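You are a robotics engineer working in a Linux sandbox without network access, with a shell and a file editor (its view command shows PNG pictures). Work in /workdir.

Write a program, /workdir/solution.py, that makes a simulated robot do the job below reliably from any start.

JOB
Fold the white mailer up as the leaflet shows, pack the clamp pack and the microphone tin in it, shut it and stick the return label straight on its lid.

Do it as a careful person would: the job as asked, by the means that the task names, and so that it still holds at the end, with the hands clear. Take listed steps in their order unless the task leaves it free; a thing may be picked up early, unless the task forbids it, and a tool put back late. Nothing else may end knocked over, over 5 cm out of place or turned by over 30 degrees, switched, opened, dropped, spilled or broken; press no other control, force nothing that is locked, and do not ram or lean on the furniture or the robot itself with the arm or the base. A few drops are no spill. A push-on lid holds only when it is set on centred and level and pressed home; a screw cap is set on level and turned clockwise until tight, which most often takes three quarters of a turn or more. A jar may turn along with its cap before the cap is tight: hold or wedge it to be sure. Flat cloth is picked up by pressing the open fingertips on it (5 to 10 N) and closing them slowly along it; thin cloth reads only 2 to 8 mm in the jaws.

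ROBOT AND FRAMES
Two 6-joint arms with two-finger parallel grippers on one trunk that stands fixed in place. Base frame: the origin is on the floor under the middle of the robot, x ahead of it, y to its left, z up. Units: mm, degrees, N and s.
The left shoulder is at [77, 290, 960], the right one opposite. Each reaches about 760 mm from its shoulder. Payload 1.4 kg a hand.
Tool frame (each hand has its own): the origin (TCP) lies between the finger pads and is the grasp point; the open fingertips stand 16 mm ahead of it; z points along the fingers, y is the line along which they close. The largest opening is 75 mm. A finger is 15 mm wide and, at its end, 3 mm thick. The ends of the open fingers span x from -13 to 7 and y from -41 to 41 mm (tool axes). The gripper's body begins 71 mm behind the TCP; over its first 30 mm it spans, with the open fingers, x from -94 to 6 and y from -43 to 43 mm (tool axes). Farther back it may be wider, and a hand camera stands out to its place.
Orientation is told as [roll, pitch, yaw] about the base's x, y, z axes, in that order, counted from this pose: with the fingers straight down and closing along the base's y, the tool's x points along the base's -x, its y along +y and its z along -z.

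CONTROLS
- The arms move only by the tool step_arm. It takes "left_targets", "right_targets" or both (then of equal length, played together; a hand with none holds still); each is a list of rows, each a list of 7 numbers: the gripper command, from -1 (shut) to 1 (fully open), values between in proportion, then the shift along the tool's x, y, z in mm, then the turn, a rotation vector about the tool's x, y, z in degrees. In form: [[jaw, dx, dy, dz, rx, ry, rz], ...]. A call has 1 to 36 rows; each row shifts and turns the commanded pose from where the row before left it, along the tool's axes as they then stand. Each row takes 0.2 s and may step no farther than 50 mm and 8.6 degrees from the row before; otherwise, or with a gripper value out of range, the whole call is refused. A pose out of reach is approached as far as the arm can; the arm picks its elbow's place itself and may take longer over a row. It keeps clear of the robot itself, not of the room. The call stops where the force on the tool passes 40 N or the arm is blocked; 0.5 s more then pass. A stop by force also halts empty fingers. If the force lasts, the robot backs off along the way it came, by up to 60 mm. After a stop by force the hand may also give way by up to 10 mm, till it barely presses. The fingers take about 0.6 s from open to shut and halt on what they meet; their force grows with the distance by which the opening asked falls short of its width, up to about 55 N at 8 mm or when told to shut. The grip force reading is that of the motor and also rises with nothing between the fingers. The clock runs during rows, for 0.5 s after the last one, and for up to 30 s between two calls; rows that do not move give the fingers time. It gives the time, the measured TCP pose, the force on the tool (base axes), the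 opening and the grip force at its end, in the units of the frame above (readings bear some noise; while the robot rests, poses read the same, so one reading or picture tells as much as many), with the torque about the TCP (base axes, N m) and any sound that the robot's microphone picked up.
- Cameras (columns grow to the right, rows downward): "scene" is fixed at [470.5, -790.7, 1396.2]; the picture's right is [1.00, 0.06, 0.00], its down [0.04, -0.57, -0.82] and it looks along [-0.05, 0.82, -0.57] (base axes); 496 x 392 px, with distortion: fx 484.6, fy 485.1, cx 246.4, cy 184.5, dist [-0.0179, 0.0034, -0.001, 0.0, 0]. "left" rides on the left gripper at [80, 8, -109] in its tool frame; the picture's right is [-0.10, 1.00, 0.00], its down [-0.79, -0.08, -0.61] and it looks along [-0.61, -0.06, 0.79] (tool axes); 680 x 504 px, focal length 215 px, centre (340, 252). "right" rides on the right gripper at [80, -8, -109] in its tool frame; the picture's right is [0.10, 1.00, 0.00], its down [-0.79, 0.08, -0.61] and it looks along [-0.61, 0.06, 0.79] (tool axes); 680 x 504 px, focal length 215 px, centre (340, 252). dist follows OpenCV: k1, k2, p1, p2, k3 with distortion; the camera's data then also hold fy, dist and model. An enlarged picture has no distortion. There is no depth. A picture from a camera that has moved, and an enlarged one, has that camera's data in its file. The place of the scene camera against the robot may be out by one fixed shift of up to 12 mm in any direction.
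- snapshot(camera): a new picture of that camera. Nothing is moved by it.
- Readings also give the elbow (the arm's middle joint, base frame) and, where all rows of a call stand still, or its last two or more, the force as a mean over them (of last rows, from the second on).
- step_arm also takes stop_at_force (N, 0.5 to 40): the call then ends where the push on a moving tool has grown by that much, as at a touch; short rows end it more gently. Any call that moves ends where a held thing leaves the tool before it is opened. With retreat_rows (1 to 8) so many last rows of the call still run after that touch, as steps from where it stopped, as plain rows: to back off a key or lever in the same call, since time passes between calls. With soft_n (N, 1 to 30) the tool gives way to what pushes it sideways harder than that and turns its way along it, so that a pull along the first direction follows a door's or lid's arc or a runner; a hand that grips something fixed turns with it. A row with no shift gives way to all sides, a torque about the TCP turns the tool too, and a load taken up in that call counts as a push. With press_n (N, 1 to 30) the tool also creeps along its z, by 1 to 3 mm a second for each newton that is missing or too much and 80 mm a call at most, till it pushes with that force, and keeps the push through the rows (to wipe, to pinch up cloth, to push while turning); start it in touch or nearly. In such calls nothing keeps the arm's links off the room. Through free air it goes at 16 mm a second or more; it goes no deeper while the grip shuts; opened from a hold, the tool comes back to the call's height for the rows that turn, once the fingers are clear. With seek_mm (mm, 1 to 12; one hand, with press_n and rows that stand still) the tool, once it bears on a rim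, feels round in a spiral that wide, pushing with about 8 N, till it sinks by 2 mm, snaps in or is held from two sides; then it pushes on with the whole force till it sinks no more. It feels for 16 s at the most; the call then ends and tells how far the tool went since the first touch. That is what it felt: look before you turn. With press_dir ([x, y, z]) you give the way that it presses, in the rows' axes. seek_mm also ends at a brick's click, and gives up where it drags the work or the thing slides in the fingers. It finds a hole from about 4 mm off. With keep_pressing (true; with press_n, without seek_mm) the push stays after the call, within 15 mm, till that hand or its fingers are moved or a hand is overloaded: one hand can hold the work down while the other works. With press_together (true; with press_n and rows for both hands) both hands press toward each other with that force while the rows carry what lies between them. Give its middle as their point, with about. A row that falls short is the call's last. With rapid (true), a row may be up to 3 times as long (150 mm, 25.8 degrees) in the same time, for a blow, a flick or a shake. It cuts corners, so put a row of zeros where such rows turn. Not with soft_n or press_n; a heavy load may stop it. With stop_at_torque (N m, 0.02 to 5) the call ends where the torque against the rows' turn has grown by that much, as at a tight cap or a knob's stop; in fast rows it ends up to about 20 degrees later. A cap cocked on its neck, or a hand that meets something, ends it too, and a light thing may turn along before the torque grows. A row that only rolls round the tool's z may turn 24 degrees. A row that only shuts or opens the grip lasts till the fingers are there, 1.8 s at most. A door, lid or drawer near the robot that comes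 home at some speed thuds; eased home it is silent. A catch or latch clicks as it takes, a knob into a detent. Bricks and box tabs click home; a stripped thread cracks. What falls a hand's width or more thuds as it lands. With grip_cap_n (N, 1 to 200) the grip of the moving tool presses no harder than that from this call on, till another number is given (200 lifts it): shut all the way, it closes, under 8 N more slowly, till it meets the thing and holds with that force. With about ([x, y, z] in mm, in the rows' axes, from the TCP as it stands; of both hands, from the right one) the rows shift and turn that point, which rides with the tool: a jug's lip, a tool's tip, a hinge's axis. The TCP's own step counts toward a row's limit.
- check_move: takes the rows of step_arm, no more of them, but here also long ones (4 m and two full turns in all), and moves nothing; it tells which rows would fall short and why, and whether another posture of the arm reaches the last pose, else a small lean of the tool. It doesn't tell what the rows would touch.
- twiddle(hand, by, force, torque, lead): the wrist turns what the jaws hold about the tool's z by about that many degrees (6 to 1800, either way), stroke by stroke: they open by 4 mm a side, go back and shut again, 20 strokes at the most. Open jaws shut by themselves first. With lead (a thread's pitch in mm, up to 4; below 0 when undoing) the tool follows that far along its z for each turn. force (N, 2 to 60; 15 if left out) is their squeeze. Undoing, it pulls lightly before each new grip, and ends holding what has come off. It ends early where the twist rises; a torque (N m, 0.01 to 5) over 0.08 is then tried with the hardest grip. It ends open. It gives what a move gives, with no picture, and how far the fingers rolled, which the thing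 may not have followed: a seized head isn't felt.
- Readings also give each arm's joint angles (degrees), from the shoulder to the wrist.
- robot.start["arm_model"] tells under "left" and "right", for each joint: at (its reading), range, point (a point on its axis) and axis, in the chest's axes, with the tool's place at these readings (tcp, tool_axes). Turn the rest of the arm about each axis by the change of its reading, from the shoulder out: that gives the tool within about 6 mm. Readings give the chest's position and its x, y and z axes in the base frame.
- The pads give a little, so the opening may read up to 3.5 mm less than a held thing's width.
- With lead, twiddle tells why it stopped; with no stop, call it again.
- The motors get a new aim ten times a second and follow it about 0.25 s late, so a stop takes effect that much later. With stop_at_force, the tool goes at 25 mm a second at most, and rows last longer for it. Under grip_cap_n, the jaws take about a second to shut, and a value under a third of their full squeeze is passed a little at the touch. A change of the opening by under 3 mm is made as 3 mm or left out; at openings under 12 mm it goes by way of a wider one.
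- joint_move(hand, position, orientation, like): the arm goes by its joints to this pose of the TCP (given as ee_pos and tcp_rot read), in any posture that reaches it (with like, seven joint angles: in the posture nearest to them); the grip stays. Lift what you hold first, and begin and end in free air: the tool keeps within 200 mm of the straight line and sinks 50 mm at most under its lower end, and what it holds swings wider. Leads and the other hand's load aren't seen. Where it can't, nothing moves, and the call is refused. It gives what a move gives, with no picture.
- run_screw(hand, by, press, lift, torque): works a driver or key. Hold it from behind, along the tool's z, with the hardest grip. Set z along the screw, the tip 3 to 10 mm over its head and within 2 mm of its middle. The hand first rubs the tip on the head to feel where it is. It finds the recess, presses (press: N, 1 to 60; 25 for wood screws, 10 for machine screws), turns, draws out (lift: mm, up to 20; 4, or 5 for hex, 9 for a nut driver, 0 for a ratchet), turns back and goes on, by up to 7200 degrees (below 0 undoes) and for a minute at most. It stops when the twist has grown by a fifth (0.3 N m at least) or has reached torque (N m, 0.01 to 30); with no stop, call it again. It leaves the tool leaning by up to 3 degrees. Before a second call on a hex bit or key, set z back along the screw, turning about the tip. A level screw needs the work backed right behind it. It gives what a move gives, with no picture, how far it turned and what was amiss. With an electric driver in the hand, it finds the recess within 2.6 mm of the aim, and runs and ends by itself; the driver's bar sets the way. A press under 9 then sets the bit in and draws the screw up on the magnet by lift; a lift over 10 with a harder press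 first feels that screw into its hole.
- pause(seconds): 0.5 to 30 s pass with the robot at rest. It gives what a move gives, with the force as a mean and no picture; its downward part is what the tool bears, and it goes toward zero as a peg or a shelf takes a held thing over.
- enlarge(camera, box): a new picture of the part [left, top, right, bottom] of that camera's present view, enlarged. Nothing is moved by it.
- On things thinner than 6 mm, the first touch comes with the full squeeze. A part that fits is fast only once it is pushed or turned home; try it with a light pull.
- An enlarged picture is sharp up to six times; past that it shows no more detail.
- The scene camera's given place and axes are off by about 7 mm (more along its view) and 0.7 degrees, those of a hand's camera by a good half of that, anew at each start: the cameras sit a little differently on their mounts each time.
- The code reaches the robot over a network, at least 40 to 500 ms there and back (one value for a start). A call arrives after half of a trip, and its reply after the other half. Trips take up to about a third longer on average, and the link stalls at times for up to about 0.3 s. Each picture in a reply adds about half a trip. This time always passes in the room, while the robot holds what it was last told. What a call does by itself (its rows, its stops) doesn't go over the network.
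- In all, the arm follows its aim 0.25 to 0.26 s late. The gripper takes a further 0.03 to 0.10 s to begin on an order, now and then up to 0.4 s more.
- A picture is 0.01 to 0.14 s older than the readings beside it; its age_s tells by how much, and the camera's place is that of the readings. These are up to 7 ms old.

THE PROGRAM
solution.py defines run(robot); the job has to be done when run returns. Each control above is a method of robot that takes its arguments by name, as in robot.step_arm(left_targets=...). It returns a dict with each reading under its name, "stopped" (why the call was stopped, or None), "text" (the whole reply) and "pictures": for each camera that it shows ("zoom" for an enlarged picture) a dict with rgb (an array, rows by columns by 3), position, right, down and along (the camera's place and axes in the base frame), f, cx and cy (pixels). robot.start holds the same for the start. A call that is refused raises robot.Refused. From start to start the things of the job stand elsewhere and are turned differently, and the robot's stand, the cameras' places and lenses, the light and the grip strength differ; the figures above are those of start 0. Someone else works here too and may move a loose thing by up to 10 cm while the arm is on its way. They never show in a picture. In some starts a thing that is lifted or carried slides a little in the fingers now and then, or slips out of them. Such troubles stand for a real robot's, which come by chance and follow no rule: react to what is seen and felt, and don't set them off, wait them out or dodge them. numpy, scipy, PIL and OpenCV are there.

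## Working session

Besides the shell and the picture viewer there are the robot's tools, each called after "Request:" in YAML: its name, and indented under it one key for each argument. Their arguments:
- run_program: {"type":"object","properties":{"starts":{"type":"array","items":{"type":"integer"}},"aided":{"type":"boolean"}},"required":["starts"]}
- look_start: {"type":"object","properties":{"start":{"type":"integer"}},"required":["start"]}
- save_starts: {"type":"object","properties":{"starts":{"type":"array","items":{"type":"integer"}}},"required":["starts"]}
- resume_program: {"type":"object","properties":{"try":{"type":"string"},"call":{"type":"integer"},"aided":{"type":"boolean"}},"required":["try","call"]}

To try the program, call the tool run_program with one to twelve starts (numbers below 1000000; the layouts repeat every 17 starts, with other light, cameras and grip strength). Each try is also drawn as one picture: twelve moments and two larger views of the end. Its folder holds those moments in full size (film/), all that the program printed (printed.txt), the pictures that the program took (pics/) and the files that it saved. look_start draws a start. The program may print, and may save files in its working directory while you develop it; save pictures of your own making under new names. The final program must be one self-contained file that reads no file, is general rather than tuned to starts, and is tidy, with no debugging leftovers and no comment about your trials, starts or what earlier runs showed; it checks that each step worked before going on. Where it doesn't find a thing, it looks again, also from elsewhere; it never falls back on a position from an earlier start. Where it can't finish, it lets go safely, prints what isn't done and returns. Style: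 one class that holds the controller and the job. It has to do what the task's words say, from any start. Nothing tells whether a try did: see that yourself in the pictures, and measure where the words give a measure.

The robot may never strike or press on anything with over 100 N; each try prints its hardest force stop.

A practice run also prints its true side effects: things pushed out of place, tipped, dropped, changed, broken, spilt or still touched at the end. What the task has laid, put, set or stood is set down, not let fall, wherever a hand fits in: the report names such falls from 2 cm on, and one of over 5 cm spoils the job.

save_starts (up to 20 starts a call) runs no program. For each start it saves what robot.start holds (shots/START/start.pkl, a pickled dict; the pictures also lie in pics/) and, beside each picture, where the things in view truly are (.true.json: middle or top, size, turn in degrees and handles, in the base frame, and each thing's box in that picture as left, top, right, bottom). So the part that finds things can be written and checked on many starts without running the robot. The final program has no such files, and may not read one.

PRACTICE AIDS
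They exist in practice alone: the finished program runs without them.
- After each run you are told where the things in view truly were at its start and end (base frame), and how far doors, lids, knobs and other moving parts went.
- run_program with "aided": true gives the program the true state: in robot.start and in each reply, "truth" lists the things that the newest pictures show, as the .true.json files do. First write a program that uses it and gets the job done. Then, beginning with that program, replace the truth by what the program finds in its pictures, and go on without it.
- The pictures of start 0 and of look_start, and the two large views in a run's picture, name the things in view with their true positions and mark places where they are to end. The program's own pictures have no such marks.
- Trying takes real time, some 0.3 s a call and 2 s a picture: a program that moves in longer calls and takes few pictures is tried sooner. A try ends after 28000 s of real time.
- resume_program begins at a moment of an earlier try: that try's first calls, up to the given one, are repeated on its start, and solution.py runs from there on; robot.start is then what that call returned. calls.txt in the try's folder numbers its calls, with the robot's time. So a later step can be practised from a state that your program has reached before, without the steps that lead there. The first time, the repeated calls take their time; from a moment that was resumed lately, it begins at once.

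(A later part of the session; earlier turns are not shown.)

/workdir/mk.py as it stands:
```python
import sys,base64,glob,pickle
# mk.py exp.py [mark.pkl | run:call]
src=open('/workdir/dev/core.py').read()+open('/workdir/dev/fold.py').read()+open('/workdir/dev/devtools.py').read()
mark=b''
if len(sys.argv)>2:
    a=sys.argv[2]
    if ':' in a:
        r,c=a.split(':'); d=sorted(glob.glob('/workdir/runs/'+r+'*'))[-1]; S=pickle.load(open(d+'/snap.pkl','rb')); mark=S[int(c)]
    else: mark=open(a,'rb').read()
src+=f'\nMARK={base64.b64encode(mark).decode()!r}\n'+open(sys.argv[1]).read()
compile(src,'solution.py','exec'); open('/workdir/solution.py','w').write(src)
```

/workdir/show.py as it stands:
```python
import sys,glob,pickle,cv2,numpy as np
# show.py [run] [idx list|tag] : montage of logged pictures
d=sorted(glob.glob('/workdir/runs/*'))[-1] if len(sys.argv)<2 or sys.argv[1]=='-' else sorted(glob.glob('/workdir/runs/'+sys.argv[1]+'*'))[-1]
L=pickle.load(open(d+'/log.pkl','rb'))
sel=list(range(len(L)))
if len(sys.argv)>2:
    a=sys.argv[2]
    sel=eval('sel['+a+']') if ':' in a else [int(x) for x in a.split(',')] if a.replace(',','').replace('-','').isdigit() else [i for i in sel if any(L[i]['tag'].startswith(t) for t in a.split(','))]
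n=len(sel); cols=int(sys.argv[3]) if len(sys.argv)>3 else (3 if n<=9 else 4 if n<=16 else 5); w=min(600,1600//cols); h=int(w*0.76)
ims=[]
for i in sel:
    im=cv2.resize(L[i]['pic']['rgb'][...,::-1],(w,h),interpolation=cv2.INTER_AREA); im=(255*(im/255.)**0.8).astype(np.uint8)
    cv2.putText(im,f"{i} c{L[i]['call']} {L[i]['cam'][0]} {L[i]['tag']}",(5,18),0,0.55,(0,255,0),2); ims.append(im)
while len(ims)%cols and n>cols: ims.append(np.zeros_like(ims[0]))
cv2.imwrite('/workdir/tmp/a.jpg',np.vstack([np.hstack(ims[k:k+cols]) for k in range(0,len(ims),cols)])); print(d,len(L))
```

```bash
cd /workdir && wc -l dev/*.py mk.py dry.py show.py && cat dev/core.py
```

```text
    76 dev/base.py
    17 dev/common.py
   413 dev/core.py
    97 dev/devtools.py
    15 dev/e1.py
    21 dev/e10.py
    33 dev/e11.py
    36 dev/e12.py
    19 dev/e13.py
    11 dev/e14.py
    23 dev/e15.py
     7 dev/e16.py
    22 dev/e17.py
    10 dev/e18.py
    36 dev/e19.py
    27 dev/e2.py
    11 dev/e20.py
    17 dev/e21.py
    26 dev/e22.py
     4 dev/e23.py
     7 dev/e24.py
    12 dev/e25.py
    12 dev/e26.py
    11 dev/e27.py
     5 dev/e28.py
     6 dev/e29.py
    29 dev/e3.py
     6 dev/e30.py
    20 dev/e31.py
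     9 dev/e32.py
    17 dev/e33.py
    13 dev/e34.py
    19 dev/e35.py
    18 dev/e36.py
    11 dev/e37.py
    12 dev/e4.py
    20 dev/e5.py
    33 dev/e6.py
    17 dev/e7.py
    20 dev/e8.py
    20 dev/e9.py
    68 dev/flat.py
   286 dev/fold.py
   256 dev/fold_q.py
   273 dev/fold_q5.py
   228 dev/fold_w.py
    44 dev/kin.py
   125 dev/plan.py
    11 mk.py
    47 dry.py
    15 show.py
  2591 total
import re

import numpy as np
import cv2
from scipy.optimize import least_squares
from scipy.spatial.transform import Rotation

HANDS = ('left', 'right')
SIDE = {'left': 1, 'right': -1}
JOINTS = [0, 1, 3, 4, 5, 6]
DOWN = np.diag([-1.0, 1.0, -1.0])
TIP = np.array([1.0, 0.0, 16.0])
STIFFNESS = np.array([80.0, 80.0, 80.0, 10.0, 10.0, 10.0])
TABLE = 740.0
CARD = 3.0
OPEN = 75.0
HALF_OUTLINE = [(260.3, 0), (260.3, 46), (258.8, 53.5), (254, 61.2), (246.5, 66.1), (239, 67.6), (210, 67.6), (209.5, 73.1),
                (202.5, 73.2), (185.5, 120.4), (154.2, 120.4), (141.4, 112.6), (130.8, 104.6), (122.1, 96.1), (116, 87.3),
                (113, 80.2), (107, 81.3), (105.6, 102.7), (91.3, 127.6), (59.2, 127.7), (55, 123.6), (53.3, 123.6), (53.3, 141.4),
                (49.1, 141.8), (45.9, 202.5), (10.3, 202.5), (7.8, 205.6), (-7.8, 205.6), (-10.3, 202.5), (-45.9, 202.5),
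                (-49.1, 141.8), (-53.3, 141.4), (-53.3, 123.6), (-55, 123.6), (-59.2, 127.7), (-91.3, 127.6), (-105.6, 102.7),
                (-107, 81.3), (-109, 80.8), (-109, 11), (-103.4, 9.4), (-99.4, 5.4), (-98, 0)]
OUTLINE = np.array(HALF_OUTLINE + [(u, -v) for u, v in HALF_OUTLINE[-2:0:-1]])

UP = np.array([0.0, 0.0, 1.0])

# The panels of the blank, lying flat: u runs from the front wall to the lid and v to the left.
# name: (the panel that it hangs on, a point of its crease, the way it extends from there, its outline)
PANELS = {
    'base': (None, (0, 0), (0, 0), [(51.4, 83.3), (-51.4, 83.3), (-51.4, -83.3), (51.4, -83.3)]),
    'front': ('base', (-51.4, 0), (-1, 0), [(-51.4, 80.8), (-109, 80.8), (-109, -80.8), (-51.4, -80.8)]),
    'back': ('base', (51.4, 0), (1, 0), [(108.6, 80.8), (51.4, 80.8), (51.4, -80.8), (108.6, -80.8)]),
    'lid': ('back', (108.6, 0), (1, 0), [(208.5, 73.1), (108.6, 73.1), (108.6, -73.1), (208.5, -73.1)]),
    'flap': ('lid', (208.5, 0), (1, 0), [(260.3, 46), (254, 61.2), (239, 67.6), (208.5, 67.6), (208.5, -67.6), (239, -67.6),
                                         (254, -61.2), (260.3, -46)])}
for hand, side in SIDE.items():
    for name, parent, crease, outline in (
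            ('front ear', 'front', 80, [(-55, 80), (-55, 124), (-59.2, 127.7), (-91.3, 127.6), (-105.6, 102.7), (-107, 80)]),
            ('back ear', 'back', 80, [(107, 80), (105.6, 102.7), (91.3, 127.6), (59.2, 127.7), (55, 124), (55, 80)]),
            ('outer', 'base', 83.3, [(53.3, 83.3), (53.3, 140.3), (-53.3, 140.3), (-53.3, 83.3)]),
            ('top', hand + ' outer', 140.3, [(49.1, 140.3), (49.1, 147.1), (-49.1, 147.1), (-49.1, 140.3)]),
            ('inner', hand + ' top', 147.1, [(49, 147.1), (45.9, 202.5), (-45.9, 202.5), (-49, 147.1)]),
            ('wing', 'lid', 71.7, [(203, 71.7), (185.5, 120.4), (154.2, 120.4), (130.8, 104.6), (116, 87.3), (110, 71.7)])):
        PANELS[hand + ' ' + name] = (parent, (0, side * crease), (0, side), [(u, side * v) for u, v in outline][::side])


def turn(x=0.0, y=0.0, z=0.0):
    """The rotation matrix of a rotation vector in degrees."""
    return Rotation.from_rotvec([x, y, z], degrees=True).as_matrix()


def turn_of(R):
    """The rotation vector, in degrees, of a rotation matrix."""
    return Rotation.from_matrix(R).as_rotvec(degrees=True)


def unit(v):
    return np.asarray(v, float) / np.linalg.norm(v)


class MailerJob:
    def __init__(self, robot):
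        self.robot = robot
        self.state = robot.start
        self.arm = {h: self.read_arm(h) for h in HANDS}
        self.offset = {h: np.zeros(6) for h in HANDS}
        self.command = {h: self.reading(h) for h in HANDS}
        self.goal = {h: self.full(self.tip(h)) for h in HANDS}
        self.jaw = {h: self.state[h + '_grip_width'] for h in HANDS}
        self.mount = {}
        for h in HANDS:
            p, R = self.reading(h)
            cp, cR = self.given_camera(self.state['pictures'][h])
            self.mount[h] = (R.T @ (cp - p), R.T @ cR)
        self.box_p, self.box_R = np.zeros(3), np.eye(3)

    # ---------------------------------------------------------------- kinematics

    def read_arm(self, hand):
        model = self.state['arm_model'][hand]
        chest = np.array(self.state['chest position'])
        axis = np.array([unit(a) for a in np.array(model['axis'])[JOINTS]])
        low, high = np.array(model['range'])[JOINTS].T
        return dict(at=np.array(model['at'])[JOINTS], low=low, high=high, axis=axis,
                    point=np.array(model['point'])[JOINTS] + chest,
                    cross=np.array([np.cross(np.eye(3), a) for a in axis]), tcp=np.array(model['tcp']) + chest,
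                    tool=Rotation.from_matrix(np.array(model['tool_axes']).T).as_matrix())

    def chain(self, hand, q):
        """The TCP's pose and the joints' points and axes at these joint angles."""
        arm = self.arm[hand]
        R, t = np.eye(3), np.zeros(3)
< truncated lines 198-225 >
...(q - self.arm[hand]['low']).min(), (self.arm[hand]['high'] - q).min())

    def joints(self, hand):
        return np.array(self.state[hand + '_joint angles'])[JOINTS]

    def reading(self, hand):
        R = Rotation.from_euler('xyz', self.state[hand + '_tcp_rot'], degrees=True).as_matrix() @ DOWN
        return np.array(self.state[hand + '_ee_pos']), R

    def corrected(self, hand, p, R, q, offset):
        """The true TCP pose that belongs to a pose and joint angles as they are read."""
        p0, R0 = self.chain(hand, q)[:2]
        p1, R1 = self.chain(hand, q + offset)[:2]
        return p + p1 - p0, R1 @ R0.T @ R

    def tip(self, hand):
        """The true pose of the point between the fingertips."""
        p, R = self.corrected(hand, *self.reading(hand), self.joints(hand), self.offset[hand])
        return p + R @ TIP, R

    # ---------------------------------------------------------------- motion

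    def track(self, hand, poses, step, swing):
        """The TCP commands, row by row, that take the fingertips through these true poses, or None.

        A pose is a place and an orientation; the force and torque that the tips are to exert and the opening may follow.
        """
        p0, R0, W0 = self.goal[hand]
        jaw0 = self.jaw[hand]
        q = self.joints(hand) + self.offset[hand]
        out = []
        for pose in poses:
            p1, R1, W1 = self.full(pose)
            jaw1 = pose[3] if len(pose) > 3 else jaw0
            w = turn_of(R0.T @ R1)
            rows = np.linalg.norm(w) / swing + np.linalg.norm(W1 - W0) / 5
            n = max(1, int(np.ceil(max(rows, np.linalg.norm(p1 - p0) / step))))
            for s in np.arange(1, n + 1) / n:
                p, R, W = p0 + s * (p1 - p0), R0 @ turn(*(s * w)), W0 + s * (W1 - W0)
                q, miss = self.solve(hand, p - R @ TIP, R, q)
                points, axes = self.chain(hand, q)[2:]
                torques = np.cross(axes, (p - points) / 1000) @ W[:3] + axes @ W[3:]
                aim = q - self.offset[hand] + np.degrees(torques / STIFFNESS)
                if miss > 1.0 or self.margin(hand, aim) < 1.0:
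                    return None
                out.append((*self.chain(hand, aim)[:2], jaw0 + s * (jaw1 - jaw0)))
            p0, R0, W0, jaw0 = p1, R1, W1, jaw1
        return out

    @staticmethod
    def full(pose):
        load = pose[2] if len(pose) > 2 else []
        return np.array(pose[0], float), pose[1], np.r_[load, np.zeros(6 - len(load))]

    def rows(self, aims):
        """The rows that take the hands' commands through a list of aims, and for each row the aim that it leads to."""
        rows, index, command = {h: [] for h in aims[0]}, [], dict(self.command)
        for k, aim in enumerate(aims):
            steps = {h: (p - command[h][0], turn_of(command[h][1].T @ R)) for h, (p, R, _) in aim.items()}
            parts = 1 + int(max(max(np.linalg.norm(d) / 48, np.linalg.norm(w) / 8.5) for d, w in steps.values()))
            for h, (d, w) in steps.items():
                for i in range(parts):
                    R = command[h][1] @ turn(*(w * i / parts))
                    row = np.r_[np.clip(aim[h][2] / 37.5 - 1, -1, 1), R.T @ d / parts, w / parts]
                    rows[h].append([round(float(x), 5) for x in row])
                command[h] = aim[h][:2]
            index += [k] * parts
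        return rows, index

    def move(self, left=None, right=None, jaw=None, step=30.0, swing=7.0, rest=0, through=False, **options):
        """Take the fingertips of one hand or both through lists of true poses; returns why they stopped short, or None.

        With `through`, the move goes on when the card leaves the fingers.
        """
        paths = {h: poses for h, poses in zip(HANDS, (left, right)) if poses is not None}
        self.jaw.update(jaw or {})
        tracks = {h: self.track(h, poses, step, swing) for h, poses in paths.items()}
        if any(t is None for t in tracks.values()):
            raise RuntimeError('a pose is out of reach')
        still = {h: (*self.command[h], self.jaw[h]) for h in HANDS}
        aims = [{h: t[min(k, len(t) - 1)] if t else still[h] for h, t in tracks.items()}
                for k in range(max(map(len, tracks.values())) + rest)]
        goals = {**self.goal, **{h: self.full(path[-1]) for h, path in paths.items() if path}}
        while aims:
            rows, index = self.rows(aims)
            done = index[36] if len(index) > 36 else len(aims)
            self.state = self.robot.step_arm(**{h + '_targets': r[:np.searchsorted(index, done)] for h, r in rows.items()}, **options)
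            stop = self.state['stopped']
            if not stop and 'out of reach' not in self.state['text']:
                for h, (p, R, width) in aims[done - 1].items():
                    self.command[h], self.jaw[h] = (p, R), width
                aims = aims[done:]
                continue
            row = re.search(r'row (\d+)', stop or self.state['text'])
            done = index[min(int(row.group(1)), len(index)) - 1] if row else 0
            for h in HANDS if stop else rows:
                self.command[h], self.goal[h] = self.reading(h), self.full(self.tip(h))
                self.jaw[h] = aims[done].get(h, still[h])[2]
            if not (through and stop and 'left the tool' in stop):
                return stop or 'out of reach'
            aims = [{**still, **aim} for aim in aims[done:]]
        self.goal = goals
        return None

    def go(self, hand, *poses, jaw=None, **options):
        return self.move(**{hand: list(poses)}, jaw=None if jaw is None else {hand: jaw}, **options)

    def settle(self, hand, p, R, within=1.0, tries=3):
        """Bring the fingertips to a pose in free air, making up for the joints' friction."""
        for _ in range(tries):
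            error = p - self.tip(hand)[0]
            if np.linalg.norm(error) < within:
                break
            self.go(hand, (self.goal[hand][0] + error, R), rest=1)

    def touch(self, hand, p, R, load):
        """The end of a path that comes gently onto a surface at p and then leans on it with this load."""
        load = self.full((p, R, load))[2]
        way = unit(load[:3])
        return ([(p - d * way, R) for d in (14, 9, 6, 4, 2, 0)] + [(p, R, load * f / np.linalg.norm(load[:3])) for f in (1, 2, 3, 3)]
                + [(p, R, load)])

    def force(self, hand):
        return np.array(self.state[hand + '_ft_force'])

    def at(self, u, v, z):
        """The place in the room of a point in the mailer's frame, z above the table."""
        return self.box_p + self.box_R @ np.array([u, v, z], float)

    def local(self, p):
        return self.box_R.T @ (p - self.box_p)

    # ---------------------------------------------------------------- cameras

    @staticmethod
    def given_camera(picture):
        axes = np.c_[picture['right'], picture['down'], picture['along']]
        return np.array(picture['position']), Rotation.from_matrix(axes).as_matrix()

    def camera(self, hand):
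        p, R = self.tip(hand)
        return p + R @ (self.mount[hand][0] - TIP), R @ self.mount[hand][1]

    def look(self, camera, box=None):
        """A new picture, with the camera's pose as well as it is known."""
        if box is None:
            reply = self.robot.snapshot(camera=camera)
        else:
            reply = self.robot.enlarge(camera=camera, box=[int(round(b)) for b in box])
        picture = dict(next(iter(reply['pictures'].values())))
        picture['p'], picture['R'] = self.given_camera(picture)
        if camera != 'scene':
            picture['p'], picture['R'] = self.camera(camera)
        self.on_look(camera, picture, reply)
        return picture

    @staticmethod
    def project(picture, points):
        X = (np.asarray(points, float) - picture['p']) @ picture['R']
        return np.array([picture['cx'], picture['cy']]) + picture['f'] * X[..., :2] / np.maximum(X[..., 2:], 1.0)

    @staticmethod
    def sample(image, uv):
        uv = (uv - 0.5).astype(np.float32)
        return cv2.remap(image, uv[..., 0], uv[..., 1], cv2.INTER_LINEAR, borderMode=cv2.BORDER_CONSTANT,
                         borderValue=(np.nan,) * 4)

    @staticmethod
    def rim_points(outline, step=6.0):
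        """Points along a closed outline, with their outward normals."""
        points, normals = [], []
        for a, b in zip(outline, np.roll(outline, -1, 0)):
            length = np.linalg.norm(b - a)
            if length >= 7:
                t = (b - a) / length
                n = max(1, int((length - 4) / step))
                for s in (np.arange(n) + 0.5) / n * (length - 4) + 2:
                    points.append(a + t * s)
                    normals.append([t[1], -t[0]])
        return np.array(points), np.array(normals)

    def fit_blank(self, picture, reaches=(30, 20, 12, 6, 4, 3, 3)):
        """The pose of the flat blank in the camera's axes, from its outline, and the number of points that fit."""
        R, t = picture['R'].T @ self.box_R, picture['R'].T @ (self.box_p - picture['p'])
        rgb = cv2.GaussianBlur(picture['rgb'].astype(np.float32), (0, 0), 0.7)
        rim, normal = self.rim_points(OUTLINE)
        outward = np.c_[normal, np.zeros(len(rim))]
        f, centre = picture['f'], np.array([picture['cx'], picture['cy']])

        def pixel(X):
            return centre + f * X[:, :2] / np.maximum(X[:, 2:], 1.0)

        for reach in reaches:
            facing = (((-R.T @ t)[:2] - rim) * normal).sum(1) > 0
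            P = np.c_[rim, np.where(facing, 0.0, CARD)]
            X = P @ R.T + t
            uv = pixel(X)
            n = (pixel(X + np.cross([0, 0, 1], outward) @ R.T) - uv) @ np.array([[0, -1], [1, 0]])
            n *= (np.sign(((pixel(X + outward @ R.T) - uv) * n).sum(1)) / (np.linalg.norm(n, axis=1) + 1e-9))[:, None]
            s = np.arange(-reach - 3, reach + 3.01, 0.5)
            strip = self.sample(rgb, uv[:, None] + s[None, :, None] * n[:, None])
            red, blue = strip[..., 0], strip[..., 2]
            fall = np.nan_to_num(blue[:, 4:-8] - blue[:, 8:-4])
            inside, outside = blue[:, :-12], blue[:, 12:]
            valid = (outside < 0.5 * inside) & (outside < 0.62 * red[:, 12:]) & (inside > 0.55 * red[:, :-12]) & (inside > 50)
            k = (fall * valid * np.exp(-0.5 * (s[6:-6] / reach) ** 2)).argmax(1)
            i = np.arange(len(k))
            good = (fall[i, k] * valid[i, k] > 15) & (X[:, 2] > 20) & (k > 0) & (k < fall.shape[1] - 1)
            if good.sum() < 20:
                return R, t, 0
            k = np.clip(k, 1, fall.shape[1] - 2)
            a, b, c = fall[i, k - 1], fall[i, k], fall[i, k + 1]
            shift = s[6:-6][k] + 0.5 * np.clip(0.5 * (a - c) / np.minimum(a - 2 * b + c, -1e-3), -1, 1)
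            seen, n, P = (uv + n * shift[:, None])[good], n[good], P[good]
            for _ in range(6):
                X = P @ R.T + t
                r = ((seen - pixel(X)) * n).sum(1)
                g = f * np.c_[n / X[:, 2:], -(n * X[:, :2]).sum(1) / X[:, 2] ** 2]
                J = np.c_[np.cross(X, g), g]
                w = 1 / (1 + (r / max(0.5, reach / 6)) ** 2)
                dx = np.linalg.solve(J.T @ (J * w[:, None]) + np.diag([1e3] * 3 + [1e-2] * 3), J.T @ (w * r))
                M = Rotation.from_rotvec(dx[:3]).as_matrix()
                R, t = M @ R, M @ t + dx[3:]
        return R, t, int((np.abs(r) < 1).sum())

    # ---------------------------------------------------------------- calibration

    def stance(self, hand, p, lean=0.0, side=0.0, roll=0.0):
        """An orientation whose fingers lean away from the shoulder by `lean` and point to the left by `side`."""
        away = p - self.arm[hand]['point'][0]
        return turn(z=np.degrees(np.arctan2(away[1], away[0]))) @ turn(side, -lean) @ turn(z=roll) @ DOWN

    def park(self, hand):
        return np.array([250.0, 330.0 * SIDE[hand], 985.0]), DOWN

    def calibrate(self):
        """Find the joints' offsets, the hand cameras' places and the blank's pose from views of the blank."""
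        views = []
        for h in HANDS:
            s = SIDE[h]
            for u, v, z, lean, side, roll in ((-20, 90, 130, 5, 0, 20), (10, 20, 120, 25, -15, -70), (0, 40, 90, 15, 20, -85),
                                              (0, 90, 100, 0, 0, 0), (30, 30, 130, 30, 0, 10), (30, 20, 90, 20, -15, 75),
                                              (20, 70, 110, 10, 15, 85), (0, 20, 80, 15, 0, 30)):
                p = self.box_p + [u, s * v, z]
                for more in (0, 8, 16):
                    R = self.stance(h, p, lean + more, s * side, s * roll)
                    if self.track(h, [(p, R)], 30, 7):
                        break
                else:
                    continue
                self.go(h, (p, R), jaw=0, rest=1)
                R_seen, t_seen, n = self.fit_blank(self.look(h))
                if n > 60:
                    views.append((h, *self.reading(h), self.joints(h), R_seen, t_seen))
            self.go(h, self.park(h), step=40)
        mount, box_p, box_R = dict(self.mount), self.box_p, self.box_R

        def apply(x):
            for h, y in zip(HANDS, (x[:12], x[12:24])):
                self.offset[h] = y[:6] + [0, 0, 0.7, -1.6, 0, 0]
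                self.mount[h] = (mount[h][0] + y[6:9], turn(*y[9:]) @ mount[h][1])
            self.box_p, self.box_R = box_p + [x[24], x[25], 0], turn(z=x[26]) @ box_R

        def errors(x):
            apply(x)
            out = [x * np.r_[np.tile([1.5] * 3 + [0.6] * 3 + [0.2] * 3 + [1.5] * 3, 2), 0.02, 0.02, 0.05]]
            for h, p, R, q, R_seen, t_seen in views:
                p, R = self.corrected(h, p, R, q, self.offset[h])
                cp, cR = p + R @ self.mount[h][0], R @ self.mount[h][1]
                M = self.box_R @ R_seen.T @ cR.T
                out.append(np.r_[self.box_p + M @ (p - cp - cR @ t_seen) - p, 3 * turn_of(M)])
            return np.concatenate(out)

        fit = least_squares(errors, np.zeros(27), loss='soft_l1', f_scale=2.0)
        apply(fit.x)
        print('calibrated on %d views to %.1f mm' % (len(views), np.std(fit.fun[27:])), fit.x)

    def facing(self, fingers, camera):
        """The orientation with the fingers along one direction and the camera toward another (mailer's axes)."""
        z = unit(fingers)
        x = unit(camera - (camera @ z) * z)
        return self.box_R @ np.c_[x, np.cross(z, x), z]

    def refit_blank(self, picture):
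        R, t, n = self.fit_blank(picture)
        if n < 50:
            return False
        R, p = picture['R'] @ R, picture['p'] + picture['R'] @ t
        self.box_p, self.box_R = np.r_[p[:2], TABLE], turn(z=np.degrees(np.arctan2(R[1, 0], R[0, 0])))
        return True

    def leaning(self, toward, lean, roll):
        """The hand leans toward a bearing in the mailer's frame; with no roll its camera is on top."""
        return self.box_R @ turn(z=toward) @ turn(y=lean) @ turn(z=roll) @ DOWN
```

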